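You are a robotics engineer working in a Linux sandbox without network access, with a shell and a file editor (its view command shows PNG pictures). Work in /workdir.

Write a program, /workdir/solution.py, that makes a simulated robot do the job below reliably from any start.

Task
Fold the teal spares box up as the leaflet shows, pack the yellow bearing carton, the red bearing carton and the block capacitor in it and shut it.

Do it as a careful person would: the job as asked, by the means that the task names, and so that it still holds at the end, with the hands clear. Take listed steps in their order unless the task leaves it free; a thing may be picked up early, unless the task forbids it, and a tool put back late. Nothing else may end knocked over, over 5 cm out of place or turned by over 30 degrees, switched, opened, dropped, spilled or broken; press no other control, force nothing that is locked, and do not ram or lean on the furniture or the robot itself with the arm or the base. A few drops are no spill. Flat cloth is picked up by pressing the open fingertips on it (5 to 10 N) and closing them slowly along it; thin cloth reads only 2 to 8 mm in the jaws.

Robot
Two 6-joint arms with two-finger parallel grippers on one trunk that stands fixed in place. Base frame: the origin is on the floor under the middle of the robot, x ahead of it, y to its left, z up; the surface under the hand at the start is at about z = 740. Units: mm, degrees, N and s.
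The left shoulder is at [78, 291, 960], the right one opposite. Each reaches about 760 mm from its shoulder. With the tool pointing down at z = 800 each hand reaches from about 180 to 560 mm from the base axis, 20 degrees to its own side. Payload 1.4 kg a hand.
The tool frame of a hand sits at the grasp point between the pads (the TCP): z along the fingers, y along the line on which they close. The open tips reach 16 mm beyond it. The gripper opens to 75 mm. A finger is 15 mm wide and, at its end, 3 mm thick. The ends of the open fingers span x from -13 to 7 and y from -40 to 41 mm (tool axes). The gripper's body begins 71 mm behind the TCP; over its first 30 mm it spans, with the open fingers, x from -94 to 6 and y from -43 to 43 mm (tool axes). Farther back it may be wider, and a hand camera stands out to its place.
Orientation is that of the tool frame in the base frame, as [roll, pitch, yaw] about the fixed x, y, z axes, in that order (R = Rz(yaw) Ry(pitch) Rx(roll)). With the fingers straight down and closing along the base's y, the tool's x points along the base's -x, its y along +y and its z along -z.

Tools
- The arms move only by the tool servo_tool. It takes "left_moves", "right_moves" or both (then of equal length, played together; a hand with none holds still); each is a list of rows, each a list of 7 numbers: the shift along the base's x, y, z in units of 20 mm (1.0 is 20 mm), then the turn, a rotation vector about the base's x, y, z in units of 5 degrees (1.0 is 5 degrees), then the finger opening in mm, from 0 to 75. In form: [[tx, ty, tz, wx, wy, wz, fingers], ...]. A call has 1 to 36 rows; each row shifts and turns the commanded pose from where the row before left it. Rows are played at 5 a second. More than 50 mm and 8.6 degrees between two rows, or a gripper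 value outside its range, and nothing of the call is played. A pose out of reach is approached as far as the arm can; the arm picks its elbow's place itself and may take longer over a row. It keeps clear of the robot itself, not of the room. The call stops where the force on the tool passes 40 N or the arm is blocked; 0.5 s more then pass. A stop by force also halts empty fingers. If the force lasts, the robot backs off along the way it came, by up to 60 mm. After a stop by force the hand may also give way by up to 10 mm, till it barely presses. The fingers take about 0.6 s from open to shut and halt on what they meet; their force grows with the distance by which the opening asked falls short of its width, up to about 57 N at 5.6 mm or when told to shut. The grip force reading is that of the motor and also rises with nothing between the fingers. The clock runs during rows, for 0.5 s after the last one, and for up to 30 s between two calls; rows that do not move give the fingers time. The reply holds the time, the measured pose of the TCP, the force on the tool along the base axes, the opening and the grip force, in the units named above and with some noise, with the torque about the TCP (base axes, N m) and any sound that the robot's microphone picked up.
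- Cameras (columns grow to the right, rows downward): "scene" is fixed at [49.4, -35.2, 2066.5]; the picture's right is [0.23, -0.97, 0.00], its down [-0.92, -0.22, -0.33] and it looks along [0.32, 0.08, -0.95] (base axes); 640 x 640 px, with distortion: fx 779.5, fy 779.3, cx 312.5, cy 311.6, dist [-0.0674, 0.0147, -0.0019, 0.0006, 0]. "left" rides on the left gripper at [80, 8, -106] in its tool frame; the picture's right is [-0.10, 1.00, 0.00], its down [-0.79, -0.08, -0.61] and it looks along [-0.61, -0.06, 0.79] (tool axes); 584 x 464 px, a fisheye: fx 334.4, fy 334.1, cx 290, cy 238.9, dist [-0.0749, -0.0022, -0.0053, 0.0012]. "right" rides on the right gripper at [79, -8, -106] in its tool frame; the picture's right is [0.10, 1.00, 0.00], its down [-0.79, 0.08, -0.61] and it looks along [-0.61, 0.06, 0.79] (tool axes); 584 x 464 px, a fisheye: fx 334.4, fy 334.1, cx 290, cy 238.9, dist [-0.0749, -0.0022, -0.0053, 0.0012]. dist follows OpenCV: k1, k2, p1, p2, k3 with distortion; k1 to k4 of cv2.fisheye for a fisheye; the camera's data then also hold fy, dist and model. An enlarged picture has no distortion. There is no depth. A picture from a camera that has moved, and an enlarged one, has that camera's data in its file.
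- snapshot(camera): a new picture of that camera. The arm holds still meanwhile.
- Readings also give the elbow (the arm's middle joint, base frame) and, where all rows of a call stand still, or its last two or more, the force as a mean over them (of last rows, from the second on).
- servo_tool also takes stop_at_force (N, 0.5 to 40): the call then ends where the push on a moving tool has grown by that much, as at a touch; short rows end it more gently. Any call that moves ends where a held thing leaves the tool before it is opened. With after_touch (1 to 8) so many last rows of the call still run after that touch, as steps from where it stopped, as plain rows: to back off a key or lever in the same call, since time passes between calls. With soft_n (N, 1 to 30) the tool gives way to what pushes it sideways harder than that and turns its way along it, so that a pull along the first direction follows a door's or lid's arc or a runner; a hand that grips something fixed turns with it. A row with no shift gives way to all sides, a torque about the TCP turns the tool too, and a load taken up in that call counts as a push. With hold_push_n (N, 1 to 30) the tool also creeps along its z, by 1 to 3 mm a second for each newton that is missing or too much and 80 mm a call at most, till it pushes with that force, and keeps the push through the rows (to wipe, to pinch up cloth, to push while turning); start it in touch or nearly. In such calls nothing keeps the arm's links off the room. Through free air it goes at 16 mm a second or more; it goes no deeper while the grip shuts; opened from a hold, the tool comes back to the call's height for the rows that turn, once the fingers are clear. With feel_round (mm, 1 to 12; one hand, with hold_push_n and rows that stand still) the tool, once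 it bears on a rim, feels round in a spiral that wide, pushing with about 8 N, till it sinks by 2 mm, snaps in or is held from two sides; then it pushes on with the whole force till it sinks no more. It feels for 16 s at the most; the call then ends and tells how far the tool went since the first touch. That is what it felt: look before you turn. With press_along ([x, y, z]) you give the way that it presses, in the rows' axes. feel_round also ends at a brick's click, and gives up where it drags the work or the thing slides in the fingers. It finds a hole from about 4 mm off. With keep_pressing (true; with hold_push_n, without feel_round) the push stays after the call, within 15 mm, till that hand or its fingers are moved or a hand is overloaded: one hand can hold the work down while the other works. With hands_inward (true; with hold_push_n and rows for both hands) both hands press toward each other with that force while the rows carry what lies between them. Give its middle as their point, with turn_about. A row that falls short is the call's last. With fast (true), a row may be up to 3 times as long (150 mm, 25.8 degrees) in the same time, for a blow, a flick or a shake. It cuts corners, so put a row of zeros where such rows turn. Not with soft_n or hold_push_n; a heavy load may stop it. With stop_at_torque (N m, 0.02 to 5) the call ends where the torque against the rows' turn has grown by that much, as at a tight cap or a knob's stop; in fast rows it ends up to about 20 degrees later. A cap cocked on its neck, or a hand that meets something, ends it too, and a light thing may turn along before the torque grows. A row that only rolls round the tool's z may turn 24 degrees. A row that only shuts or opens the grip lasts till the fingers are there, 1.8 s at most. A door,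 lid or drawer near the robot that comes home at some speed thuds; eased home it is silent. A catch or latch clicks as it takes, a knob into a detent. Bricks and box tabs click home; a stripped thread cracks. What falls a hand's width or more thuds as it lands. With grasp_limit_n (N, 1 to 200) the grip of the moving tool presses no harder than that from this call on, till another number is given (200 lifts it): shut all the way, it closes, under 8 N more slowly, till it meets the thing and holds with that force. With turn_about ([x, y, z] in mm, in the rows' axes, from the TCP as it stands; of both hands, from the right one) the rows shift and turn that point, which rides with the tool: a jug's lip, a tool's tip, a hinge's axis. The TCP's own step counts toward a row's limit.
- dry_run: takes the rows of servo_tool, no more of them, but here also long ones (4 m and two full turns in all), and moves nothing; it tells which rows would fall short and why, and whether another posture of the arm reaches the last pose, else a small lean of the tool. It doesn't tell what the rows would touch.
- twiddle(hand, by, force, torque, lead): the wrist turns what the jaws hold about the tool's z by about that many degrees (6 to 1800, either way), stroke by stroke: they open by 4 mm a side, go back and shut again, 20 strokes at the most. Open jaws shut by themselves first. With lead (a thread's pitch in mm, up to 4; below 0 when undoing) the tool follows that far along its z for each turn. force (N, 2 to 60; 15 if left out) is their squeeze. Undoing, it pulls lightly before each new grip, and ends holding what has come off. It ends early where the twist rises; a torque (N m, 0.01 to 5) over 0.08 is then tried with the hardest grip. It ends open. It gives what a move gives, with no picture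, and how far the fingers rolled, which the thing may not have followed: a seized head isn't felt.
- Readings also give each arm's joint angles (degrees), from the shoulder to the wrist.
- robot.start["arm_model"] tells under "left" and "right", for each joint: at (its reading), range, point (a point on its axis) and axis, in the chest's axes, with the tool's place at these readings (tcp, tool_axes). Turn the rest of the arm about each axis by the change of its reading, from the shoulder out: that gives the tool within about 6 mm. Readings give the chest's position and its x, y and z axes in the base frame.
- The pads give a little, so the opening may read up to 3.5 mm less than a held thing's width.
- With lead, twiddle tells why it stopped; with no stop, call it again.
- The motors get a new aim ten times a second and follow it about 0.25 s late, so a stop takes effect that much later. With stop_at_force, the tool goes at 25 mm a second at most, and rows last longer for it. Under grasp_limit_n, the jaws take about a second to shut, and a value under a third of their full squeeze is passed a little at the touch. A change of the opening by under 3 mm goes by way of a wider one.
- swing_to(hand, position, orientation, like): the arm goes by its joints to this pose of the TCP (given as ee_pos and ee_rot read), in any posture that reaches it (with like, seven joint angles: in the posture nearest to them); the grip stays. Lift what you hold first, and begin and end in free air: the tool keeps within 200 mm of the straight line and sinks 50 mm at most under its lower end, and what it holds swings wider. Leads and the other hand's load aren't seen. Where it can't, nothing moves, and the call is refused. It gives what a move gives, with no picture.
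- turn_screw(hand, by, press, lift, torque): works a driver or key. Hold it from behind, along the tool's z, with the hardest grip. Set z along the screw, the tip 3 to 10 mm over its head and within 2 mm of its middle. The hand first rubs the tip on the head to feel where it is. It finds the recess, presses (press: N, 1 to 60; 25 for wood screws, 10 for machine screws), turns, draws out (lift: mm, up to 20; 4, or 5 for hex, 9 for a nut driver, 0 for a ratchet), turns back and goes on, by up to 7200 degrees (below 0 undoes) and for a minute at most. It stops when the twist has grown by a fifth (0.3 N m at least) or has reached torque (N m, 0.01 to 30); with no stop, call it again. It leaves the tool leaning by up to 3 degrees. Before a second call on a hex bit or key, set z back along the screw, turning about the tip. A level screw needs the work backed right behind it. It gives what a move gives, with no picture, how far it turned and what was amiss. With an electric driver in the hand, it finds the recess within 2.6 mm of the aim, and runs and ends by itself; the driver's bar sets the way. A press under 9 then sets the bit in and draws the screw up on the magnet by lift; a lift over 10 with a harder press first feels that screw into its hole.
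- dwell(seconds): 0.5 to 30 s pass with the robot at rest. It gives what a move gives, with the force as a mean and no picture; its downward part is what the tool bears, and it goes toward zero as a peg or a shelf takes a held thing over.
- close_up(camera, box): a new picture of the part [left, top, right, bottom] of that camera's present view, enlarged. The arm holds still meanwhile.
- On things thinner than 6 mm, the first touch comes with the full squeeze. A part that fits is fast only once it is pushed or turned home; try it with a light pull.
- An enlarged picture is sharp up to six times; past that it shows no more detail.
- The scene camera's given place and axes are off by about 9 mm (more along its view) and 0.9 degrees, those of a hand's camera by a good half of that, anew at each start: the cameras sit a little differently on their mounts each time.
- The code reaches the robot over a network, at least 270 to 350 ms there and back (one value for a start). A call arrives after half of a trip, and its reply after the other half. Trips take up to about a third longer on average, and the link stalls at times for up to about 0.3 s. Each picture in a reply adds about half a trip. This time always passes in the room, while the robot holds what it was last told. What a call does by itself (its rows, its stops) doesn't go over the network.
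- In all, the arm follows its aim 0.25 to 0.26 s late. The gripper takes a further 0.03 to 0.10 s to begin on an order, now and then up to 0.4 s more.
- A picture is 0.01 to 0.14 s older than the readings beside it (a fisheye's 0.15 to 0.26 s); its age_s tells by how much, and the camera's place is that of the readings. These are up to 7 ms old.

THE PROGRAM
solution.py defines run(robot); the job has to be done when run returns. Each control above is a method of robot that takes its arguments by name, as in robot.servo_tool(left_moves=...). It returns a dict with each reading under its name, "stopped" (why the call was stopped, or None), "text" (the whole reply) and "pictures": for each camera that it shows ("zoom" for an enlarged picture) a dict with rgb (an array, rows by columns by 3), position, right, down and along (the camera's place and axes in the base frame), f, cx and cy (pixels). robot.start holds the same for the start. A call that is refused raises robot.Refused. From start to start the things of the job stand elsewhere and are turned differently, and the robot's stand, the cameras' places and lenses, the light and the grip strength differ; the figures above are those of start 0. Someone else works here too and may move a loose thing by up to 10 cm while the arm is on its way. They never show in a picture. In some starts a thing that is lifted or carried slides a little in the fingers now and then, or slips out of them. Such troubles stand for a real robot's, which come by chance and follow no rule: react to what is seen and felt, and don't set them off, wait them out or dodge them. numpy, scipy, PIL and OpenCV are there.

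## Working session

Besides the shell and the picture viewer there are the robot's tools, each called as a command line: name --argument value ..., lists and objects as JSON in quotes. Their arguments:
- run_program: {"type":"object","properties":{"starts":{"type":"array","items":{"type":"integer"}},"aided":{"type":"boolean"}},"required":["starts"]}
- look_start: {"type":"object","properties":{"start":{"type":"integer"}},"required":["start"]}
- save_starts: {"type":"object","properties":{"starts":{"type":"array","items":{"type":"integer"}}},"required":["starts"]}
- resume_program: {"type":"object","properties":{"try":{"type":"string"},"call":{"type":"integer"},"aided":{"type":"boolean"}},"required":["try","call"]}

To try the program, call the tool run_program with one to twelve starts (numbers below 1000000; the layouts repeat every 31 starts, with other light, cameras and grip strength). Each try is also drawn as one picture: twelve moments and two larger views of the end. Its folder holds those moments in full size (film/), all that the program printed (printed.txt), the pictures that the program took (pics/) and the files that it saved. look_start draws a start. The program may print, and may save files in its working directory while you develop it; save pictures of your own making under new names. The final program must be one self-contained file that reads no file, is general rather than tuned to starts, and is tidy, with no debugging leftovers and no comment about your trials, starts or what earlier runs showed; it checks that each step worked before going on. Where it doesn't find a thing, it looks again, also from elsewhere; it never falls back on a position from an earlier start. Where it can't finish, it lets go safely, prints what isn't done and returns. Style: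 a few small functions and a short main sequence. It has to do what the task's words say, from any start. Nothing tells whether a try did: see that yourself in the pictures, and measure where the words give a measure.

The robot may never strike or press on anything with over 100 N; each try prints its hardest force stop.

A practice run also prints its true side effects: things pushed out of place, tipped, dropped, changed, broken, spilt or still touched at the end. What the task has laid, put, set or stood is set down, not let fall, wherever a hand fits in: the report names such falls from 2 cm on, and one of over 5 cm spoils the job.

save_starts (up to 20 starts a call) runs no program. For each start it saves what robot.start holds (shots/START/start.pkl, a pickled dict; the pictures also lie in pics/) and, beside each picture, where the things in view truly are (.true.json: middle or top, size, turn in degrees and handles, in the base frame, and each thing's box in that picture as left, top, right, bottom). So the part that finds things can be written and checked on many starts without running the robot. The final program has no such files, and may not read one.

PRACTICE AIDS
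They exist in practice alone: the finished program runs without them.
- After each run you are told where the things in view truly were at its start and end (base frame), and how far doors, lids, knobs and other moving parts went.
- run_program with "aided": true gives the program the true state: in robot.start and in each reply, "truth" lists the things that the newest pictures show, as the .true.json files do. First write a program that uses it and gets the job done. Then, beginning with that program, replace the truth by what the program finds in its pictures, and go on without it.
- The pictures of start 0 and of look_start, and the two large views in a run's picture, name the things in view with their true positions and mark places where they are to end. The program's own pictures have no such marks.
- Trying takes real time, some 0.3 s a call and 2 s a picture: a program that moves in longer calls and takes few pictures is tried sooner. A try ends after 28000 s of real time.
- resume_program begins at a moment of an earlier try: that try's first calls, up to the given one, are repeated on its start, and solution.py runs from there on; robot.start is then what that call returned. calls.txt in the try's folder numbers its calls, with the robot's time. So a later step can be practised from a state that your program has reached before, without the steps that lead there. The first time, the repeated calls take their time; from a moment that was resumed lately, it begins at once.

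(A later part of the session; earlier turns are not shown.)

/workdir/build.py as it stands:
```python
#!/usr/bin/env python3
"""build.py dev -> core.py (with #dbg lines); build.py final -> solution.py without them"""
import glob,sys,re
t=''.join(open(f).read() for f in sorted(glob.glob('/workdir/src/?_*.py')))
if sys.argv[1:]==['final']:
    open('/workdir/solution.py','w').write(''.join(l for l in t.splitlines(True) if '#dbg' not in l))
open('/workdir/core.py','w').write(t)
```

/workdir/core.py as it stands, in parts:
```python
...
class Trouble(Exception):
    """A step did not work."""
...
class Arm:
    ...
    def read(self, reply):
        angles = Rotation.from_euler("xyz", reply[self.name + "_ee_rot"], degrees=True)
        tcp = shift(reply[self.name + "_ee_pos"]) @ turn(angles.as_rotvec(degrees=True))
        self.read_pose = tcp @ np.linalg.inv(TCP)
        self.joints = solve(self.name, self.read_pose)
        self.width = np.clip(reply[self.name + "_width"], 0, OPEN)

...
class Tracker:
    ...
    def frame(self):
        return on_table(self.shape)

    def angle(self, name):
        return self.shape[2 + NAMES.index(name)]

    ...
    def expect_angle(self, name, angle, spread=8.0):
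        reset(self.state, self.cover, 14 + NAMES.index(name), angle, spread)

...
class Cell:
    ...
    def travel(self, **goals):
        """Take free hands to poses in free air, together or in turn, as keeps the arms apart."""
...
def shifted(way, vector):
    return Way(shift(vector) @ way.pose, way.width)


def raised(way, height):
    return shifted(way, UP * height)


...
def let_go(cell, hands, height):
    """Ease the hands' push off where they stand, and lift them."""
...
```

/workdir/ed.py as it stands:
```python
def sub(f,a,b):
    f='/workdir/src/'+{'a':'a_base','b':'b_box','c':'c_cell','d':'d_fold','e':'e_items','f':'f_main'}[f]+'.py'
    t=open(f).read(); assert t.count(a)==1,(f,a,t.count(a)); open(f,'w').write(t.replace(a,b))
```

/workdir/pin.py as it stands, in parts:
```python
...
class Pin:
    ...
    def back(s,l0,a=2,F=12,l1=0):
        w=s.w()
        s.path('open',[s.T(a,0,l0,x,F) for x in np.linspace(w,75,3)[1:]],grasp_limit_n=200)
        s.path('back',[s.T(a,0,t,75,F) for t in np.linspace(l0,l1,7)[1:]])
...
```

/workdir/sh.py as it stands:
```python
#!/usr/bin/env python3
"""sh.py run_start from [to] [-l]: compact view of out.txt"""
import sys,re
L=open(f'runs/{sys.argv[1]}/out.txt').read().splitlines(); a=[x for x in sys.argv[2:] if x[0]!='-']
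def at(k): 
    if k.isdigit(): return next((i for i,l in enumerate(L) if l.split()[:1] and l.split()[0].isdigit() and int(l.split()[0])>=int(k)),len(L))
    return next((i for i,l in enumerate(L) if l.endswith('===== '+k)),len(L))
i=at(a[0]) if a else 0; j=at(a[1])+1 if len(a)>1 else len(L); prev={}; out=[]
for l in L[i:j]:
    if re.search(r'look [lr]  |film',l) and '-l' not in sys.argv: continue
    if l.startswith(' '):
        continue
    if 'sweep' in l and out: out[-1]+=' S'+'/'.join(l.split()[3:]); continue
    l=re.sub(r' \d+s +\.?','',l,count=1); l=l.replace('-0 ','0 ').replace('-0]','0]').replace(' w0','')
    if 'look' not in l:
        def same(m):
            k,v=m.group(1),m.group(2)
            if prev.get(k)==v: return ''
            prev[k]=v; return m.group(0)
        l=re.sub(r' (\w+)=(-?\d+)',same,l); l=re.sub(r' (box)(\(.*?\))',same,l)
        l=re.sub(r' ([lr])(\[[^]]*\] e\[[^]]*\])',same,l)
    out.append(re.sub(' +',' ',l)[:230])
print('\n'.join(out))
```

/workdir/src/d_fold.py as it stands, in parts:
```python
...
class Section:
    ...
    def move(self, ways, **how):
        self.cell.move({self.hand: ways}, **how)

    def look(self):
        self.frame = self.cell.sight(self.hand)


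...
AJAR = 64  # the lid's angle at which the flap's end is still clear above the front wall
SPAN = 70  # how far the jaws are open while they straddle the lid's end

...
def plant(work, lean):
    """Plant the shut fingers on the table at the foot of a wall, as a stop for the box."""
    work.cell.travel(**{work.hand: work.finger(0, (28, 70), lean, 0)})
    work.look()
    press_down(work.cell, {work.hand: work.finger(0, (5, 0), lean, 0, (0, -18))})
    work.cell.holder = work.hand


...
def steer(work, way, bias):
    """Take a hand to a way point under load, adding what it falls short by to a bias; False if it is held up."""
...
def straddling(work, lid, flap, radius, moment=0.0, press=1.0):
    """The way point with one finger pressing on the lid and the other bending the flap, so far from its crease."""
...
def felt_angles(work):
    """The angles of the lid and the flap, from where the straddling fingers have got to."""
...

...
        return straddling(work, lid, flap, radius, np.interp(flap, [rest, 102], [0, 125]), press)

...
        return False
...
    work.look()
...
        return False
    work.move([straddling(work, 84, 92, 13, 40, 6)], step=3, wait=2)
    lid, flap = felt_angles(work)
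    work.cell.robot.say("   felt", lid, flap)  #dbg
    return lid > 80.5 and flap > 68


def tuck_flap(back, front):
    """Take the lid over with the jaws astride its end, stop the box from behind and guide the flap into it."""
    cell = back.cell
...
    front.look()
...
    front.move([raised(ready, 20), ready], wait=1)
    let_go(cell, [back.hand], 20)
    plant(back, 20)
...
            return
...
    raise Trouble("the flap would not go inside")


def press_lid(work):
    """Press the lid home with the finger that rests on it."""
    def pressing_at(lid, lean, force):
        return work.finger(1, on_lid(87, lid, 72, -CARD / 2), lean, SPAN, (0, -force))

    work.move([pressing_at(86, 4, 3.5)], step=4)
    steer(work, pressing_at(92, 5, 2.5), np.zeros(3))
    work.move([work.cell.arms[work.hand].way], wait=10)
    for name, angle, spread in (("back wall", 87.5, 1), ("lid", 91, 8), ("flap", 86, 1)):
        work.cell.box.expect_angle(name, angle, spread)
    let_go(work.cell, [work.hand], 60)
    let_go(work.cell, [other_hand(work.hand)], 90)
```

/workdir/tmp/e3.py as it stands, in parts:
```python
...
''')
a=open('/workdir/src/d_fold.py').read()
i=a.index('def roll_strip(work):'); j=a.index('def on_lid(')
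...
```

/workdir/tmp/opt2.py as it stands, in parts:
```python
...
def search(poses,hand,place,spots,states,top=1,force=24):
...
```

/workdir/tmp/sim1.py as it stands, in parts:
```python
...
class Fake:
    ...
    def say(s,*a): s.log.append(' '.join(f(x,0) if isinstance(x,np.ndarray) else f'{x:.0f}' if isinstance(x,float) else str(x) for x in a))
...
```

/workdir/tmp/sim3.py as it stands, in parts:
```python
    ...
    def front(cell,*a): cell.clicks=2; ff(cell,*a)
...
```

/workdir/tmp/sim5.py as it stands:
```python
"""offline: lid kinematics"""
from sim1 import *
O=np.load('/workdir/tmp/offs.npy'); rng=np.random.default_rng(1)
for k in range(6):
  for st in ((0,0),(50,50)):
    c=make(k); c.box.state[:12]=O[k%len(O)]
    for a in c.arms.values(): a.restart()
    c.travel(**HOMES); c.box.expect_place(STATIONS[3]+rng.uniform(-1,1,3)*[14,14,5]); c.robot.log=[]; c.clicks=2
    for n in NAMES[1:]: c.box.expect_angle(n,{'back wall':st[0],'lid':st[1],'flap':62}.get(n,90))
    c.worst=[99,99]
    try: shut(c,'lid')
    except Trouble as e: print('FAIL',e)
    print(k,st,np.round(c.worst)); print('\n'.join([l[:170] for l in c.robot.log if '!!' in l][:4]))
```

```bash
cd /workdir; cat > tk.sh <<'EOF'
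#!/bin/bash
./sh.py $1 $2 $3 | cut -c1-150 | grep -v "^[0-9]*look" | sed -E 's/ r\[[^]]*\] e\[[^]]*\]//; s/ w6[0-9]//; s/ F\[[^]]*-18\]//; s/ (rbe|lbe|rfe|lfe|ls|rs|rlw|llw|wt|iw|fw)=[0-9]*//g' | awk '/steer/{printf " |%s", substr($0,9); next}{printf "\n%s", $0}'
EOF
chmod +x tk.sh; ./tk.sh 048_start147 399 | head -70
```

```text
399 l[-77 -4 13] e[-1 -3 0] box(362,87,0,-86,t0) lid=66 bw=90 lf=51 
400 l[-181 -3 72] e[-1 -2 0] 
401 l[-72 -3 146] e[0 -3 0] lid=67 
403 l[-54 -3 105] e[-1 -3 -2] F[0 0 -1] bw=89 
404 box(362,88,0,-86,t0) lid=66 bw=88 
405 
407 bw=87 
408 
409 l[-31 -2 88] e[0 -2 -3] F[2 0 -2] bw=86 lf=72 lid=72 
410 l[-28 -1 88] e[0 -1 -2] F[2 0 -2] lid=74  | [0.1 -0.0 1.9] [0.0 0.0 0.0] 65.0 88.7
411 l[-28 -2 89] e[0 -1 -2] F[2 0 -2] lf=71  | [0.2 -0.0 0.6] [0.1 -0.0 1.5] 64.3 88.1
413 l[-23 1 86] e[1 1 -2] F[3 0 -2] box(362,87,0,-86,t0) lid=80 lf=57  | [-1.3 0.0 0.8] [0.1 -0.0 1.5] 63.9 98.9
414 l[-23 1 87] e[2 1 -2] F[3 0 -2]  | [-1.1 -0.0 0.1] [-1.0 -0.0 2.1] 63.5 98.3
415 l[-23 1 85] e[0 1 -2] F[3 0 -2]  | [1.4 -0.0 -0.0] [-1.0 -0.0 2.1] 64.7 99.5
416 l[-23 1 86] e[-2 1 -2] F[3 0 -2]  | [1.4 -0.0 -0.1] [0.1 -0.0 2.1] 64.7 99.3
417 l[-23 1 85] e[-3 1 -2] F[3 0 -2]  | [1.3 -0.0 -0.0] [1.2 -0.0 2.0] 64.7 99.5
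418 l[-22 1 87] e[-3 1 -1] F[3 0 -2]  | [0.8 -0.0 -1.2] [2.3 -0.0 2.0] 63.8 100.0
419 l[-26 2 72] e[-3 2 -1] F[3 0 -2] bw=87 lid=87 lf=43  | [1.1 -0.0 -0.6] [2.3 -0.0 2.0] 73.4 99.4
420 l[-24 2 67] e[-1 2 0] F[4 0 -4] lid=89 lf=32  | [-1.1 -0.0 -1.7] [2.3 -0.0 2.0] 76.8 103.8
421 l[-25 2 67] e[-1 2 1] F[4 0 -4] lf=31  | [-0.8 -0.0 -1.2] [1.4 -0.0 0.6] 77.2 103.5
422 l[-25 1 66] e[0 1 1] F[4 0 -4] lf=27  | [-0.5 -0.0 -0.2] [0.7 -0.0 -0.4] 78.1 103.1
423 l[-26 0 62] e[2 0 2] F[2 0 -6] lid=90 lf=22 
423felt 82.3 101.2
424 l[-28 -1 61] e[1 -1 -2] F[0 0 -4] bw=89 lid=87 lf=31 
425 l[-28 0 60] e[2 0 4] F[0 0 -2]  | [-2.3 0.0 -4.2] [0.0 0.0 0.0] 87.9 160.4
426 l[-28 -1 60] e[3 -1 7] F[0 0 -2] lf=28  | [-1.6 0.0 -3.8] [-1.8 0.0 -3.4] 88.3 -27.4
427 l[-29 0 59] e[4 0 10] F[0 0 -2]  | [-1.2 0.0 -3.4] [-3.1 0.0 -6.4] 88.6 -32.7
428 l[-30 1 59] e[4 1 12] F[0 0 -2] lf=27  | [-0.3 0.0 -2.9] [-4.0 0.0 -9.1] 89.0 -23.8
429 F[0 0 -2] bw=90 lf=26 
430 l[-30 -2 108] e[-1 -3 1] bw=86 lf=42 lid=68 
431 box(362,91,0,-87,t0) lf=52 bw=84 
432 l[-162 -2 32] e[-1 -2 -1] w75 w75 box(361,92,0,-87,t0) bw=50 lid=52 
434AGAIN
435 
436 l[-99 -2 71] e[0 -2 -1] 
438 l[-77 -1 12] e[0 -1 1] box(361,91,0,-87,t0) 
439 l[-78 0 5] e[-1 0 2] 
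441 l[-77 0 5] e[0 -1 2] 
442 F[-1 0 0] l[-76 0 5] e[0 -1 2] lid=53 bw=59  S14/16/1.0
443 F[-2 0 -1] lid=57 bw=75  S30/34/0.9
444 F[-3 0 -1] l[-76 -1 5] e[0 -1 2] lid=62 bw=89  S46/46/0.8
445 F[-1 0 -2] l[-76 0 5] e[0 -1 2] box(361,91,0,-88,t0) lid=70 bw=86 
446 l[-77 -6 13] e[0 -6 0] box(361,91,0,-87,t0) lid=71 bw=85 
447 l[-181 0 72] e[0 -1 0] 
448 l[-72 0 145] e[0 0 -1] lid=72 
450 l[-54 -2 106] e[-2 -2 -1] F[0 0 -1] 
451 lid=69 bw=84 
452 
454 
455 
456 l[-33 -2 90] e[-1 -2 -2] F[2 0 -2] box(361,90,0,-88,t0) lf=71 lid=71 
457 l[-30 -2 87] e[-1 -1 -3] F[2 0 -2] bw=85 lf=72 lid=74  | [1.1 0.0 2.8] [0.0 0.0 0.0] 66.0 86.5
458 l[-29 -1 89] e[-1 -1 -3] F[2 0 -2] box(361,89,0,-88,t0) lf=71  | [0.1 0.0 0.5] [0.9 0.0 2.2] 64.3 88.1
460 l[-23 1 88] e[1 1 -1] F[3 0 -2] box(362,89,0,-88,t0) bw=86 lf=60 lid=78  | [-1.6 0.0 -1.4] [0.9 -0.0 2.2] 62.4 98.5
461 l[-24 1 86] e[1 1 -2] F[3 0 -2] lid=79  | [-0.9 0.0 1.3] [-0.4 -0.0 1.1] 64.5 98.0
462 l[-24 1 86] e[2 1 -3] F[3 0 -2]  | [-0.6 0.0 0.8] [-1.1 -0.0 2.1] 64.3 97.3
463 l[-23 1 86] e[-1 1 -1] F[3 0 -2]  | [1.8 0.0 -1.1] [-1.1 -0.0 2.1] 64.1 98.2
464 l[-23 1 86] e[-2 1 -1] F[3 0 -2]  | [2.0 0.0 -0.3] [0.4 -0.0 1.2] 64.8 98.2
465 l[-23 1 85] e[-4 1 -2] F[3 0 -2]  | [1.9 0.0 0.6] [1.9 -0.0 1.0] 65.4 98.6
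466 l[-23 1 85] e[-5 1 -2] F[3 0 -2]  | [1.6 0.0 0.5] [3.4 -0.0 1.4] 65.3 99.0
467 l[-27 1 71] e[-7 1 -2] F[3 0 -2] bw=87 lid=86 lf=51  | [2.1 0.0 -0.1] [4.7 -0.0 1.9] 74.3 96.9
468 l[-27 1 71] e[-8 1 -2] F[3 0 -2]  | [1.9 0.0 0.2] [6.4 -0.0 1.7] 74.5 97.5
469 l[-27 1 71] e[-10 1 -2] F[3 0 -2]  | [1.7 -0.0 0.2] [7.9 -0.0 1.9] 74.5 97.9
470 l[-26 1 71] e[-10 1 -2] F[3 0 -2] box(362,89,1,-88,t0)  | [1.3 0.0 0.0] [9.2 -0.0 2.0] 74.3 98.7
471 l[-25 1 66] e[-10 1 -2] F[4 0 -4] box(362,89,0,-88,t0) lid=88 lf=38  | [-0.1 -0.0 -0.5] [10.2 -0.0 2.1] 78.9 101.6
472 l[-26 1 62] e[2 1 1] F[2 0 -6] lid=90 lf=23 
472felt 82.8 101.7
473 l[-28 0 61] e[1 0 -2] F[0 0 -4] bw=89 lid=88 lf=32 
474 l[-28 0 60] e[2 0 4] F[0 0 -2]  | [-2.2 0.0 -4.1] [0.0 0.0 0.0] 88.1 -140.0
```

```bash
cd /workdir && ./sh.py 048_start147 411 414 | grep look | cut -c1-170
python3 - <<'EOF'
from ed import sub
sub('d','SPAN = 64 ','SPAN = 70 ')
s=open('src/d_fold.py').read()
i=s.index('def guide_flap('); j=s.index('def press_lid(')
s=s[:i]+'''def guide_flap(work, rest, goal):
    """Bend the flap by its edge from its rest to a goal and lower the lid; True if it has gone in behind the front wall."""
    def bending(flap, lid=AJAR, radius=45, press=1.0):
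        return straddling(work, lid, flap, radius, np.interp(flap, [rest, 102], [0, 125]), press)

    box, bias = work.cell.box, np.zeros(3)
    work.move([bending(flap, press=0.5) for flap in np.linspace(rest - 12, 84, 6)], step=4)
    if not steer(work, bending(90), bias):
        return False
    box.expect_angle("lid", AJAR, 5)
    box.expect_angle("flap", 84, 10)
    work.look()
    ways = [bending(goal - 4), bending(goal + 2), bending(goal, 68, 36, 4), bending(goal, 73, 30, 4), bending(goal, 78, 24, 4)]
    if box.angle("flap") < 75 or not all(steer(work, way, bias) for way in ways):
        return False
    work.move([straddling(work, 84, 92, 13, 40, 6)], step=3, wait=2)
    lid, flap = felt_angles(work)
    work.cell.robot.say("   felt", lid, flap)  #dbg
    return lid > 80.5 and flap > 68


def tuck_flap(back, front):
    """Take the lid over with the jaws astride its end, stop the box from behind and guide the flap into it."""
    cell = back.cell
    cell.travel(**{front.hand: shifted(straddling(front, AJAR, 45, 56), front.frame[:3, :3] @ (-20, 0, 38))})
    front.look()
    rest, ready = np.clip(cell.box.angle("flap"), 42, 75), straddling(front, AJAR, 45, 56)
    front.move([raised(ready, 20), ready], wait=1)
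    let_go(cell, [back.hand], 20)
    plant(back, 20)
    for goal in (102, 105, 110):
        if guide_flap(front, rest, goal):
            return
        front.move([straddling(front, AJAR, flap, 42) for flap in (88, 65, 40)], step=4)
    raise Trouble("the flap would not go inside")


'''+s[j:]
open('src/d_fold.py','w').write(s)
EOF
./build.py; cat solution.py | head -20; cd tmp; python3 sim5.py | grep -v '^$' | tr '\n' ' '
```

```text
412look l 118 1.6 [24] [352.6 93.8 -83.8] off [0.9 0.2 -0.0 3.7 -2.0 -0.2] fw=84 wt=84 iw=94 bw=87 lid=71 flap=84 ls=88 lfe=90 lbe=89 lw=96 rs=88 rfe=82 rbe=88 rw=94
import sys; sys.path.insert(0,'/workdir')
from spy import *
def run(robot):
    s,c=begin(robot,f'/workdir/runs/042_start{start_no()}/ck_block_capacitor.pkl')
    for n,a in zip(STRIP,(89,85,94)): c.box.expect_angle(n,a,2)
    real=core.tuck_flap; k=[0]
    def failing(back,front):
        k[0]+=1
        if k[0]==1:
            back.move([back.finger(0,on_lid(90,72,70,-3),30,0,(-1,-3))],wait=10)
            raise Trouble('induced')
        real(back,front)
    core.tuck_flap=failing
    job(s,after='block_capacitor')
0 (0, 0) [27.  8.] 0 (50, 50) [32. 11.] 1 (0, 0) [34.  8.] 1 (50, 50) [34. 16.] 2 (0, 0) [23. 10.] 2 (50, 50) [23. 13.] 3 (0, 0) [21. 12.] 3 (50, 50) [21. 16.] 4 (0, 0) [31.  8.] 4 (50, 50) [31. 15.] 5 (0, 0) [26. 10.] 5 (50, 50) [29. 14.] 
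```

```bash
cd /workdir && python3 - <<'EOF'
from ed import sub
sub('d','''    if box.angle("flap") < 75 or not all(''','''    if box.angle("back wall") + box.angle("lid") > 87 + AJAR + 6 or not all(''')
EOF
./build.py
```

```text
(no output)
```

resume_program --try "042_start147" --call 358 --aided true

```text
start 147: the program ran to its end; ended at 1221 s after 104 calls; force stops 0; side effects: none; picture: runs/049_start147/film.png
truly, at the start (base frame, mm): teal spares box middle [467.0, -171.0, 741.0], turned -85.0 degrees; bearing carton middle [292.0, 84.0, 748.0], turned -123.0 degrees; teal spares box inside top [469.0, -171.0, 743.0], turned -85.0 degrees; bearing carton middle [400.0, 79.0, 748.0], turned -147.0 degrees; block capacitor middle [462.0, -390.0, 750.0], turned 5.0 degrees; teal spares box inner wall middle [317.0, -184.0, 741.0], turned to 0.0 degrees (shut 90.0, open 0.0); teal spares box wall top middle [344.0, -182.0, 741.0], turned to -0.0 degrees (shut 90.0, open 0.0); teal spares box front wall middle [372.0, -179.0, 741.0], turned to -0.0 degrees (shut 90.0, open 0.0); teal spares box right front ear middle [379.0, -280.0, 741.0], turned to -0.0 degrees (shut 90.0, open 0.0); teal spares box left front ear middle [361.0, -79.0, 741.0], turned to -0.0 degrees (shut 90.0, open 0.0); teal spares box right side middle [476.0, -271.0, 741.0], turned to -0.0 degrees (shut 90.0, open 0.0); teal spares box left side middle [458.0, -70.0, 741.0], turned to -0.0 degrees (shut 90.0, open 0.0); teal spares box back wall middle [562.0, -162.0, 741.0], turned to -0.0 degrees (shut 90.0, open 0.0); teal spares box right back ear middle [571.0, -262.0, 741.0], turned to 0.0 degrees (shut 90.0, open 0.0); teal spares box left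 back ear middle [553.0, -62.0, 741.0], turned to 0.0 degrees (shut 90.0, open 0.0); teal spares box lid middle [653.0, -154.0, 741.0], turned to 0.0 degrees (shut 90.0, open 0.0)
truly, at the end (base frame, mm): teal spares box middle [326.0, 0.0, 741.0], turned 89.0 degrees; bearing carton middle [342.0, 54.0, 751.0], turned 89.0 degrees; teal spares box inside top [324.0, 0.0, 743.0], turned 89.0 degrees; bearing carton middle [338.0, 12.0, 751.0], turned 179.0 degrees; block capacitor middle [295.0, 55.0, 753.0], turned 179.0 degrees; teal spares box right lid wing middle [247.0, 72.0, 846.0], turned to 93.4 degrees (shut 90.0, open 0.0); teal spares box right side middle [327.0, 76.0, 766.0], turned to 90.2 degrees (shut 90.0, open 0.0); teal spares box left lid wing middle [244.0, -69.0, 846.0], turned to 94.4 degrees (shut 90.0, open 0.0); teal spares box left side middle [324.0, -77.0, 766.0], turned to 89.6 degrees (shut 90.0, open 0.0); teal spares box right back ear middle [258.0, 50.0, 765.0], turned to 89.2 degrees (shut 90.0, open 0.0); teal spares box left back ear middle [256.0, -49.0, 766.0], turned to 88.9 degrees (shut 90.0, open 0.0); teal spares box lid flap middle [246.0, 1.0, 923.0], turned to 47.2 degrees (shut 90.0, open 0.0); teal spares box wall top middle [394.0, -1.0, 790.0], turned to 87.2 degrees (shut 90.0, open 0.0); teal spares box lid middle [227.0, 1.0, 845.0], turned to 44.1 degrees (shut 90.0, open 0.0); teal spares box inner wall middle [391.0, -1.0, 766.0], turned to 91.9 degrees (shut 90.0, open 0.0); teal spares box front wall middle [398.0, -2.0, 766.0], turned to 89.4 degrees (shut 90.0, open 0.0)
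truly, parts that move: teal spares box inner wall turns from 90 (shut) to 0 (open) degrees: 0 at the start, 0 to 92.6 on the way, 91.9 at the end; teal spares box wall top turns from 90 (shut) to 0 (open) degrees: -0 at the start, -0 to 88.1 on the way, 87.2 at the end; teal spares box front wall turns from 90 (shut) to 0 (open) degrees: -0 at the start, -0 to 89.8 on the way, 89.4 at the end; teal spares box right front ear turns from 90 (shut) to 0 (open) degrees: -0 at the start, -0 to 89.6 on the way, 89.6 at the end; teal spares box left front ear turns from 90 (shut) to 0 (open) degrees: -0 at the start, -0 to 89.6 on the way, 89.6 at the end; teal spares box right side turns from 90 (shut) to 0 (open) degrees: -0 at the start, -0 to 90.2 on the way, 90.2 at the end; teal spares box left side turns from 90 (shut) to 0 (open) degrees: -0 at the start, -0 to 89.8 on the way, 89.6 at the end; teal spares box back wall turns from 90 (shut) to 0 (open) degrees: -0 at the start, -0 to 90.5 on the way, 49.4 at the end
```

```bash
cd /workdir; ./tk.sh 049_start147 401 | head -50
```

```text
401 l[-82 -1 142] e[0 -1 -1] w70 box(361,90,0,-86,t0) lid=67 lf=54 bw=89 
403 l[-65 -3 103] e[-3 -3 -2] w70 F[0 0 -1] 
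404 lid=65 bw=88 
405 lid=66 
407 
408 box(361,91,0,-86,t0) bw=87 
409 l[-30 -2 93] e[5 -1 7] w70 F[1 0 -1] bw=85 lf=58 lid=61 
410 l[-19 -1 93] e[11 0 9] F[1 0 -2] box(361,92,0,-86,t0) bw=84 lf=63 lid=57  | [-11.4 0.0 -9.3] [0.0 0.0 0.0] 52.7 105.7
411 l[-19 0 90] e[16 1 10] w70 F[1 0 -2]  | [-11.8 0.0 -5.9] [-4.1 -0.5 -4.0] 54.2 107.1
412 l[-21 -1 87] e[18 1 11] w71 F[1 0 -2] lf=62 lid=60  | [-9.5 0.0 -2.9] [-8.1 -1.0 -8.0] 56.9 105.4
413 l[-22 -1 85] e[21 1 12] w71 F[1 0 -2]  | [-8.9 0.0 -1.6] [-12.2 -1.4 -10.3] 57.7 105.2
414 l[-29 -1 114] e[20 0 9] w71 F[0 0 -1] box(361,107,0,-86,t0) bw=90 lf=61 lid=36 
415 l[-25 -1 98] e[10 -1 11] w70 F[1 0 -1] box(361,109,0,-86,t0) bw=77 lf=55 lid=59 stopped in row 11
415TROUBLE a move was stopped: stopped in row 11 (left hand): the held thing left the tool; the commanded pose is now the measured one (129, 2.9, [34]
417 l[-25 -1 96] e[0 0 -2] w74 w12 box(361,114,0,-86,t0) lid=56 
420 l[-155 -7 37] e[6 -7 4] w75 w75 box(324,82,80,4,t93) lf=43 lid=60 bw=80 
422SURVEY (0, 34.5, [177, 177, 186, 80, 58, 58])
423 l[-20 0 215] e[0 0 0] w75 w75 box(326,0,0,179,t0) lf=47 lid=44 bw=49 
425 w75 l[-198 -1 144] e[-3 1 -1] w75 
426TROUBLE the box does not show as expected (0, 26.7, [434, 434, 25])
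428 l[-200 -1 143] e[-1 0 0] w75 w75 
428AGAIN
429 l[-114 -1 142] e[-32 -1 -1] w70 left hand out of reach, approached as far as the arm can: row 4 (row 4: the arm would meet the other arm; short by
429: [171.9, 275.0, 1207.8]
left hand out of reach, approached as far as the arm can: row 4 (row 4: the arm would meet the other arm; short by 33.0 mm and 4.0 degrees)
right_ee_pos: [341.5, 92.0, 965.6]

429TROUBLE a hand could not get where it should (0, 26.7, [434, 434, 25])
431 l[-113 -1 143] e[1 0 0] w70 w75 right hand out of reach, approached as far as the arm can: row 1 (row 1: the arm would me
431[195.8, -113.1, 1120.4]
right hand out of reach, approached as far as the arm can: row 1 (row 1: the arm would meet the other arm; short by 4.0 mm and 0.0 degrees)
left joints allow a turn about the t
432 w74 
433 w75 right hand out of reach, approached as far as the arm can: row 1 (row 1: the arm would meet the other arm; short by 5.
433[195.8, -113.1, 1120.4]
right hand out of reach, approached as far as the arm can: row 1 (row 1: the arm would meet the other arm; short by 5.0 mm and 0.0 degrees)
right joints allow a turn about the 
434 l[-112 -1 142] e[0 0 -1] w74 w75 right hand out of reach, approached as far as the arm can: row 1 (row 1: the arm would me
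434[193.4, -113.3, 1122.1]
right hand out of reach, approached as far as the arm can: row 1 (row 1: the arm would meet the other arm; short by 3.0 mm and 0.0 degrees)
left joints allow a turn about the t
437 l[-161 0 33] e[1 0 0] w74 w75 
439SURVEY (46, 57.9, [199, 211, 99])
440 l[-19 1 216] e[1 1 1] w74 w75 
442 w75 l[-198 -2 145] e[-2 0 0] w74 
443TROUBLE the box does not show as expected (0, 27.2, [433, 433, 25])
445 l[-199 -3 145] e[-1 -1 0] w74 w75 
445AGAIN
446 l[-113 0 144] e[-31 0 1] left hand out of reach, approached as far as the arm can: row 4 (row 4: the arm would meet the other arm; short by 31
```

```bash
cd /workdir
for s in 136 140 143 147; do python3 - <<EOF
import re
L=open('runs/042_start$s/out.txt').read().splitlines(); on=0; prev=None; o=[]
for l in L:
    if '===== right_wing' in l: on=1
    m=re.search(r'^(\d+) (\d+)s.* lf=(\d+)',l)
    if on and m and m[3]!=prev: o.append(f'{m[2]}s:{m[3]}'); prev=m[3]
    if on and '=====' in l: o.append('|'+l.split()[-1][:4])
print($s,' '.join(o[:34]))
EOF
done
```

```text
136 |righ 736s:31 740s:10 762s:28 763s:54 765s:70 767s:94 768s:109 770s:110 774s:58 |flap |yell |red |bloc 897s:66 904s:63 907s:66 909s:59 915s:58 967s:62 969s:64 971s:74 973s:72 974s:80 976s:81 977s:80 978s:93 981s:92 983s:91 985s:94 987s:92 992s:91 994s:87 995s:86
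140 |righ 733s:33 736s:11 758s:31 760s:62 762s:81 764s:106 765s:112 769s:58 |flap |yell |red |bloc 872s:65 879s:63 882s:65 885s:58 924s:57 948s:63 949s:71 950s:74 952s:86 953s:88 955s:97 956s:98 958s:95 959s:105 960s:103 961s:100 963s:120 965s:117 968s:116 970s:120 972s:103
143 |righ 707s:2 710s:32 713s:11 735s:30 736s:58 738s:75 740s:98 741s:109 745s:55 |flap |yell |red |bloc 887s:63 895s:60 900s:63 902s:55 951s:58 953s:57 954s:56 958s:57 961s:59 964s:65 968s:74 970s:72 972s:92 973s:91 974s:86 976s:87 978s:88 981s:92 982s:91 985s:89
147 |righ 725s:35 728s:12 750s:30 751s:66 753s:93 755s:116 760s:62 |flap |yell |red |bloc 873s:70 880s:67 883s:70 886s:62 951s:64 952s:67 953s:69 956s:77 959s:85 962s:86 963s:103 965s:101 967s:103 969s:108 972s:96 974s:66 976s:54 978s:33 979s:28 983s:50 988s:51 1047s:74
```

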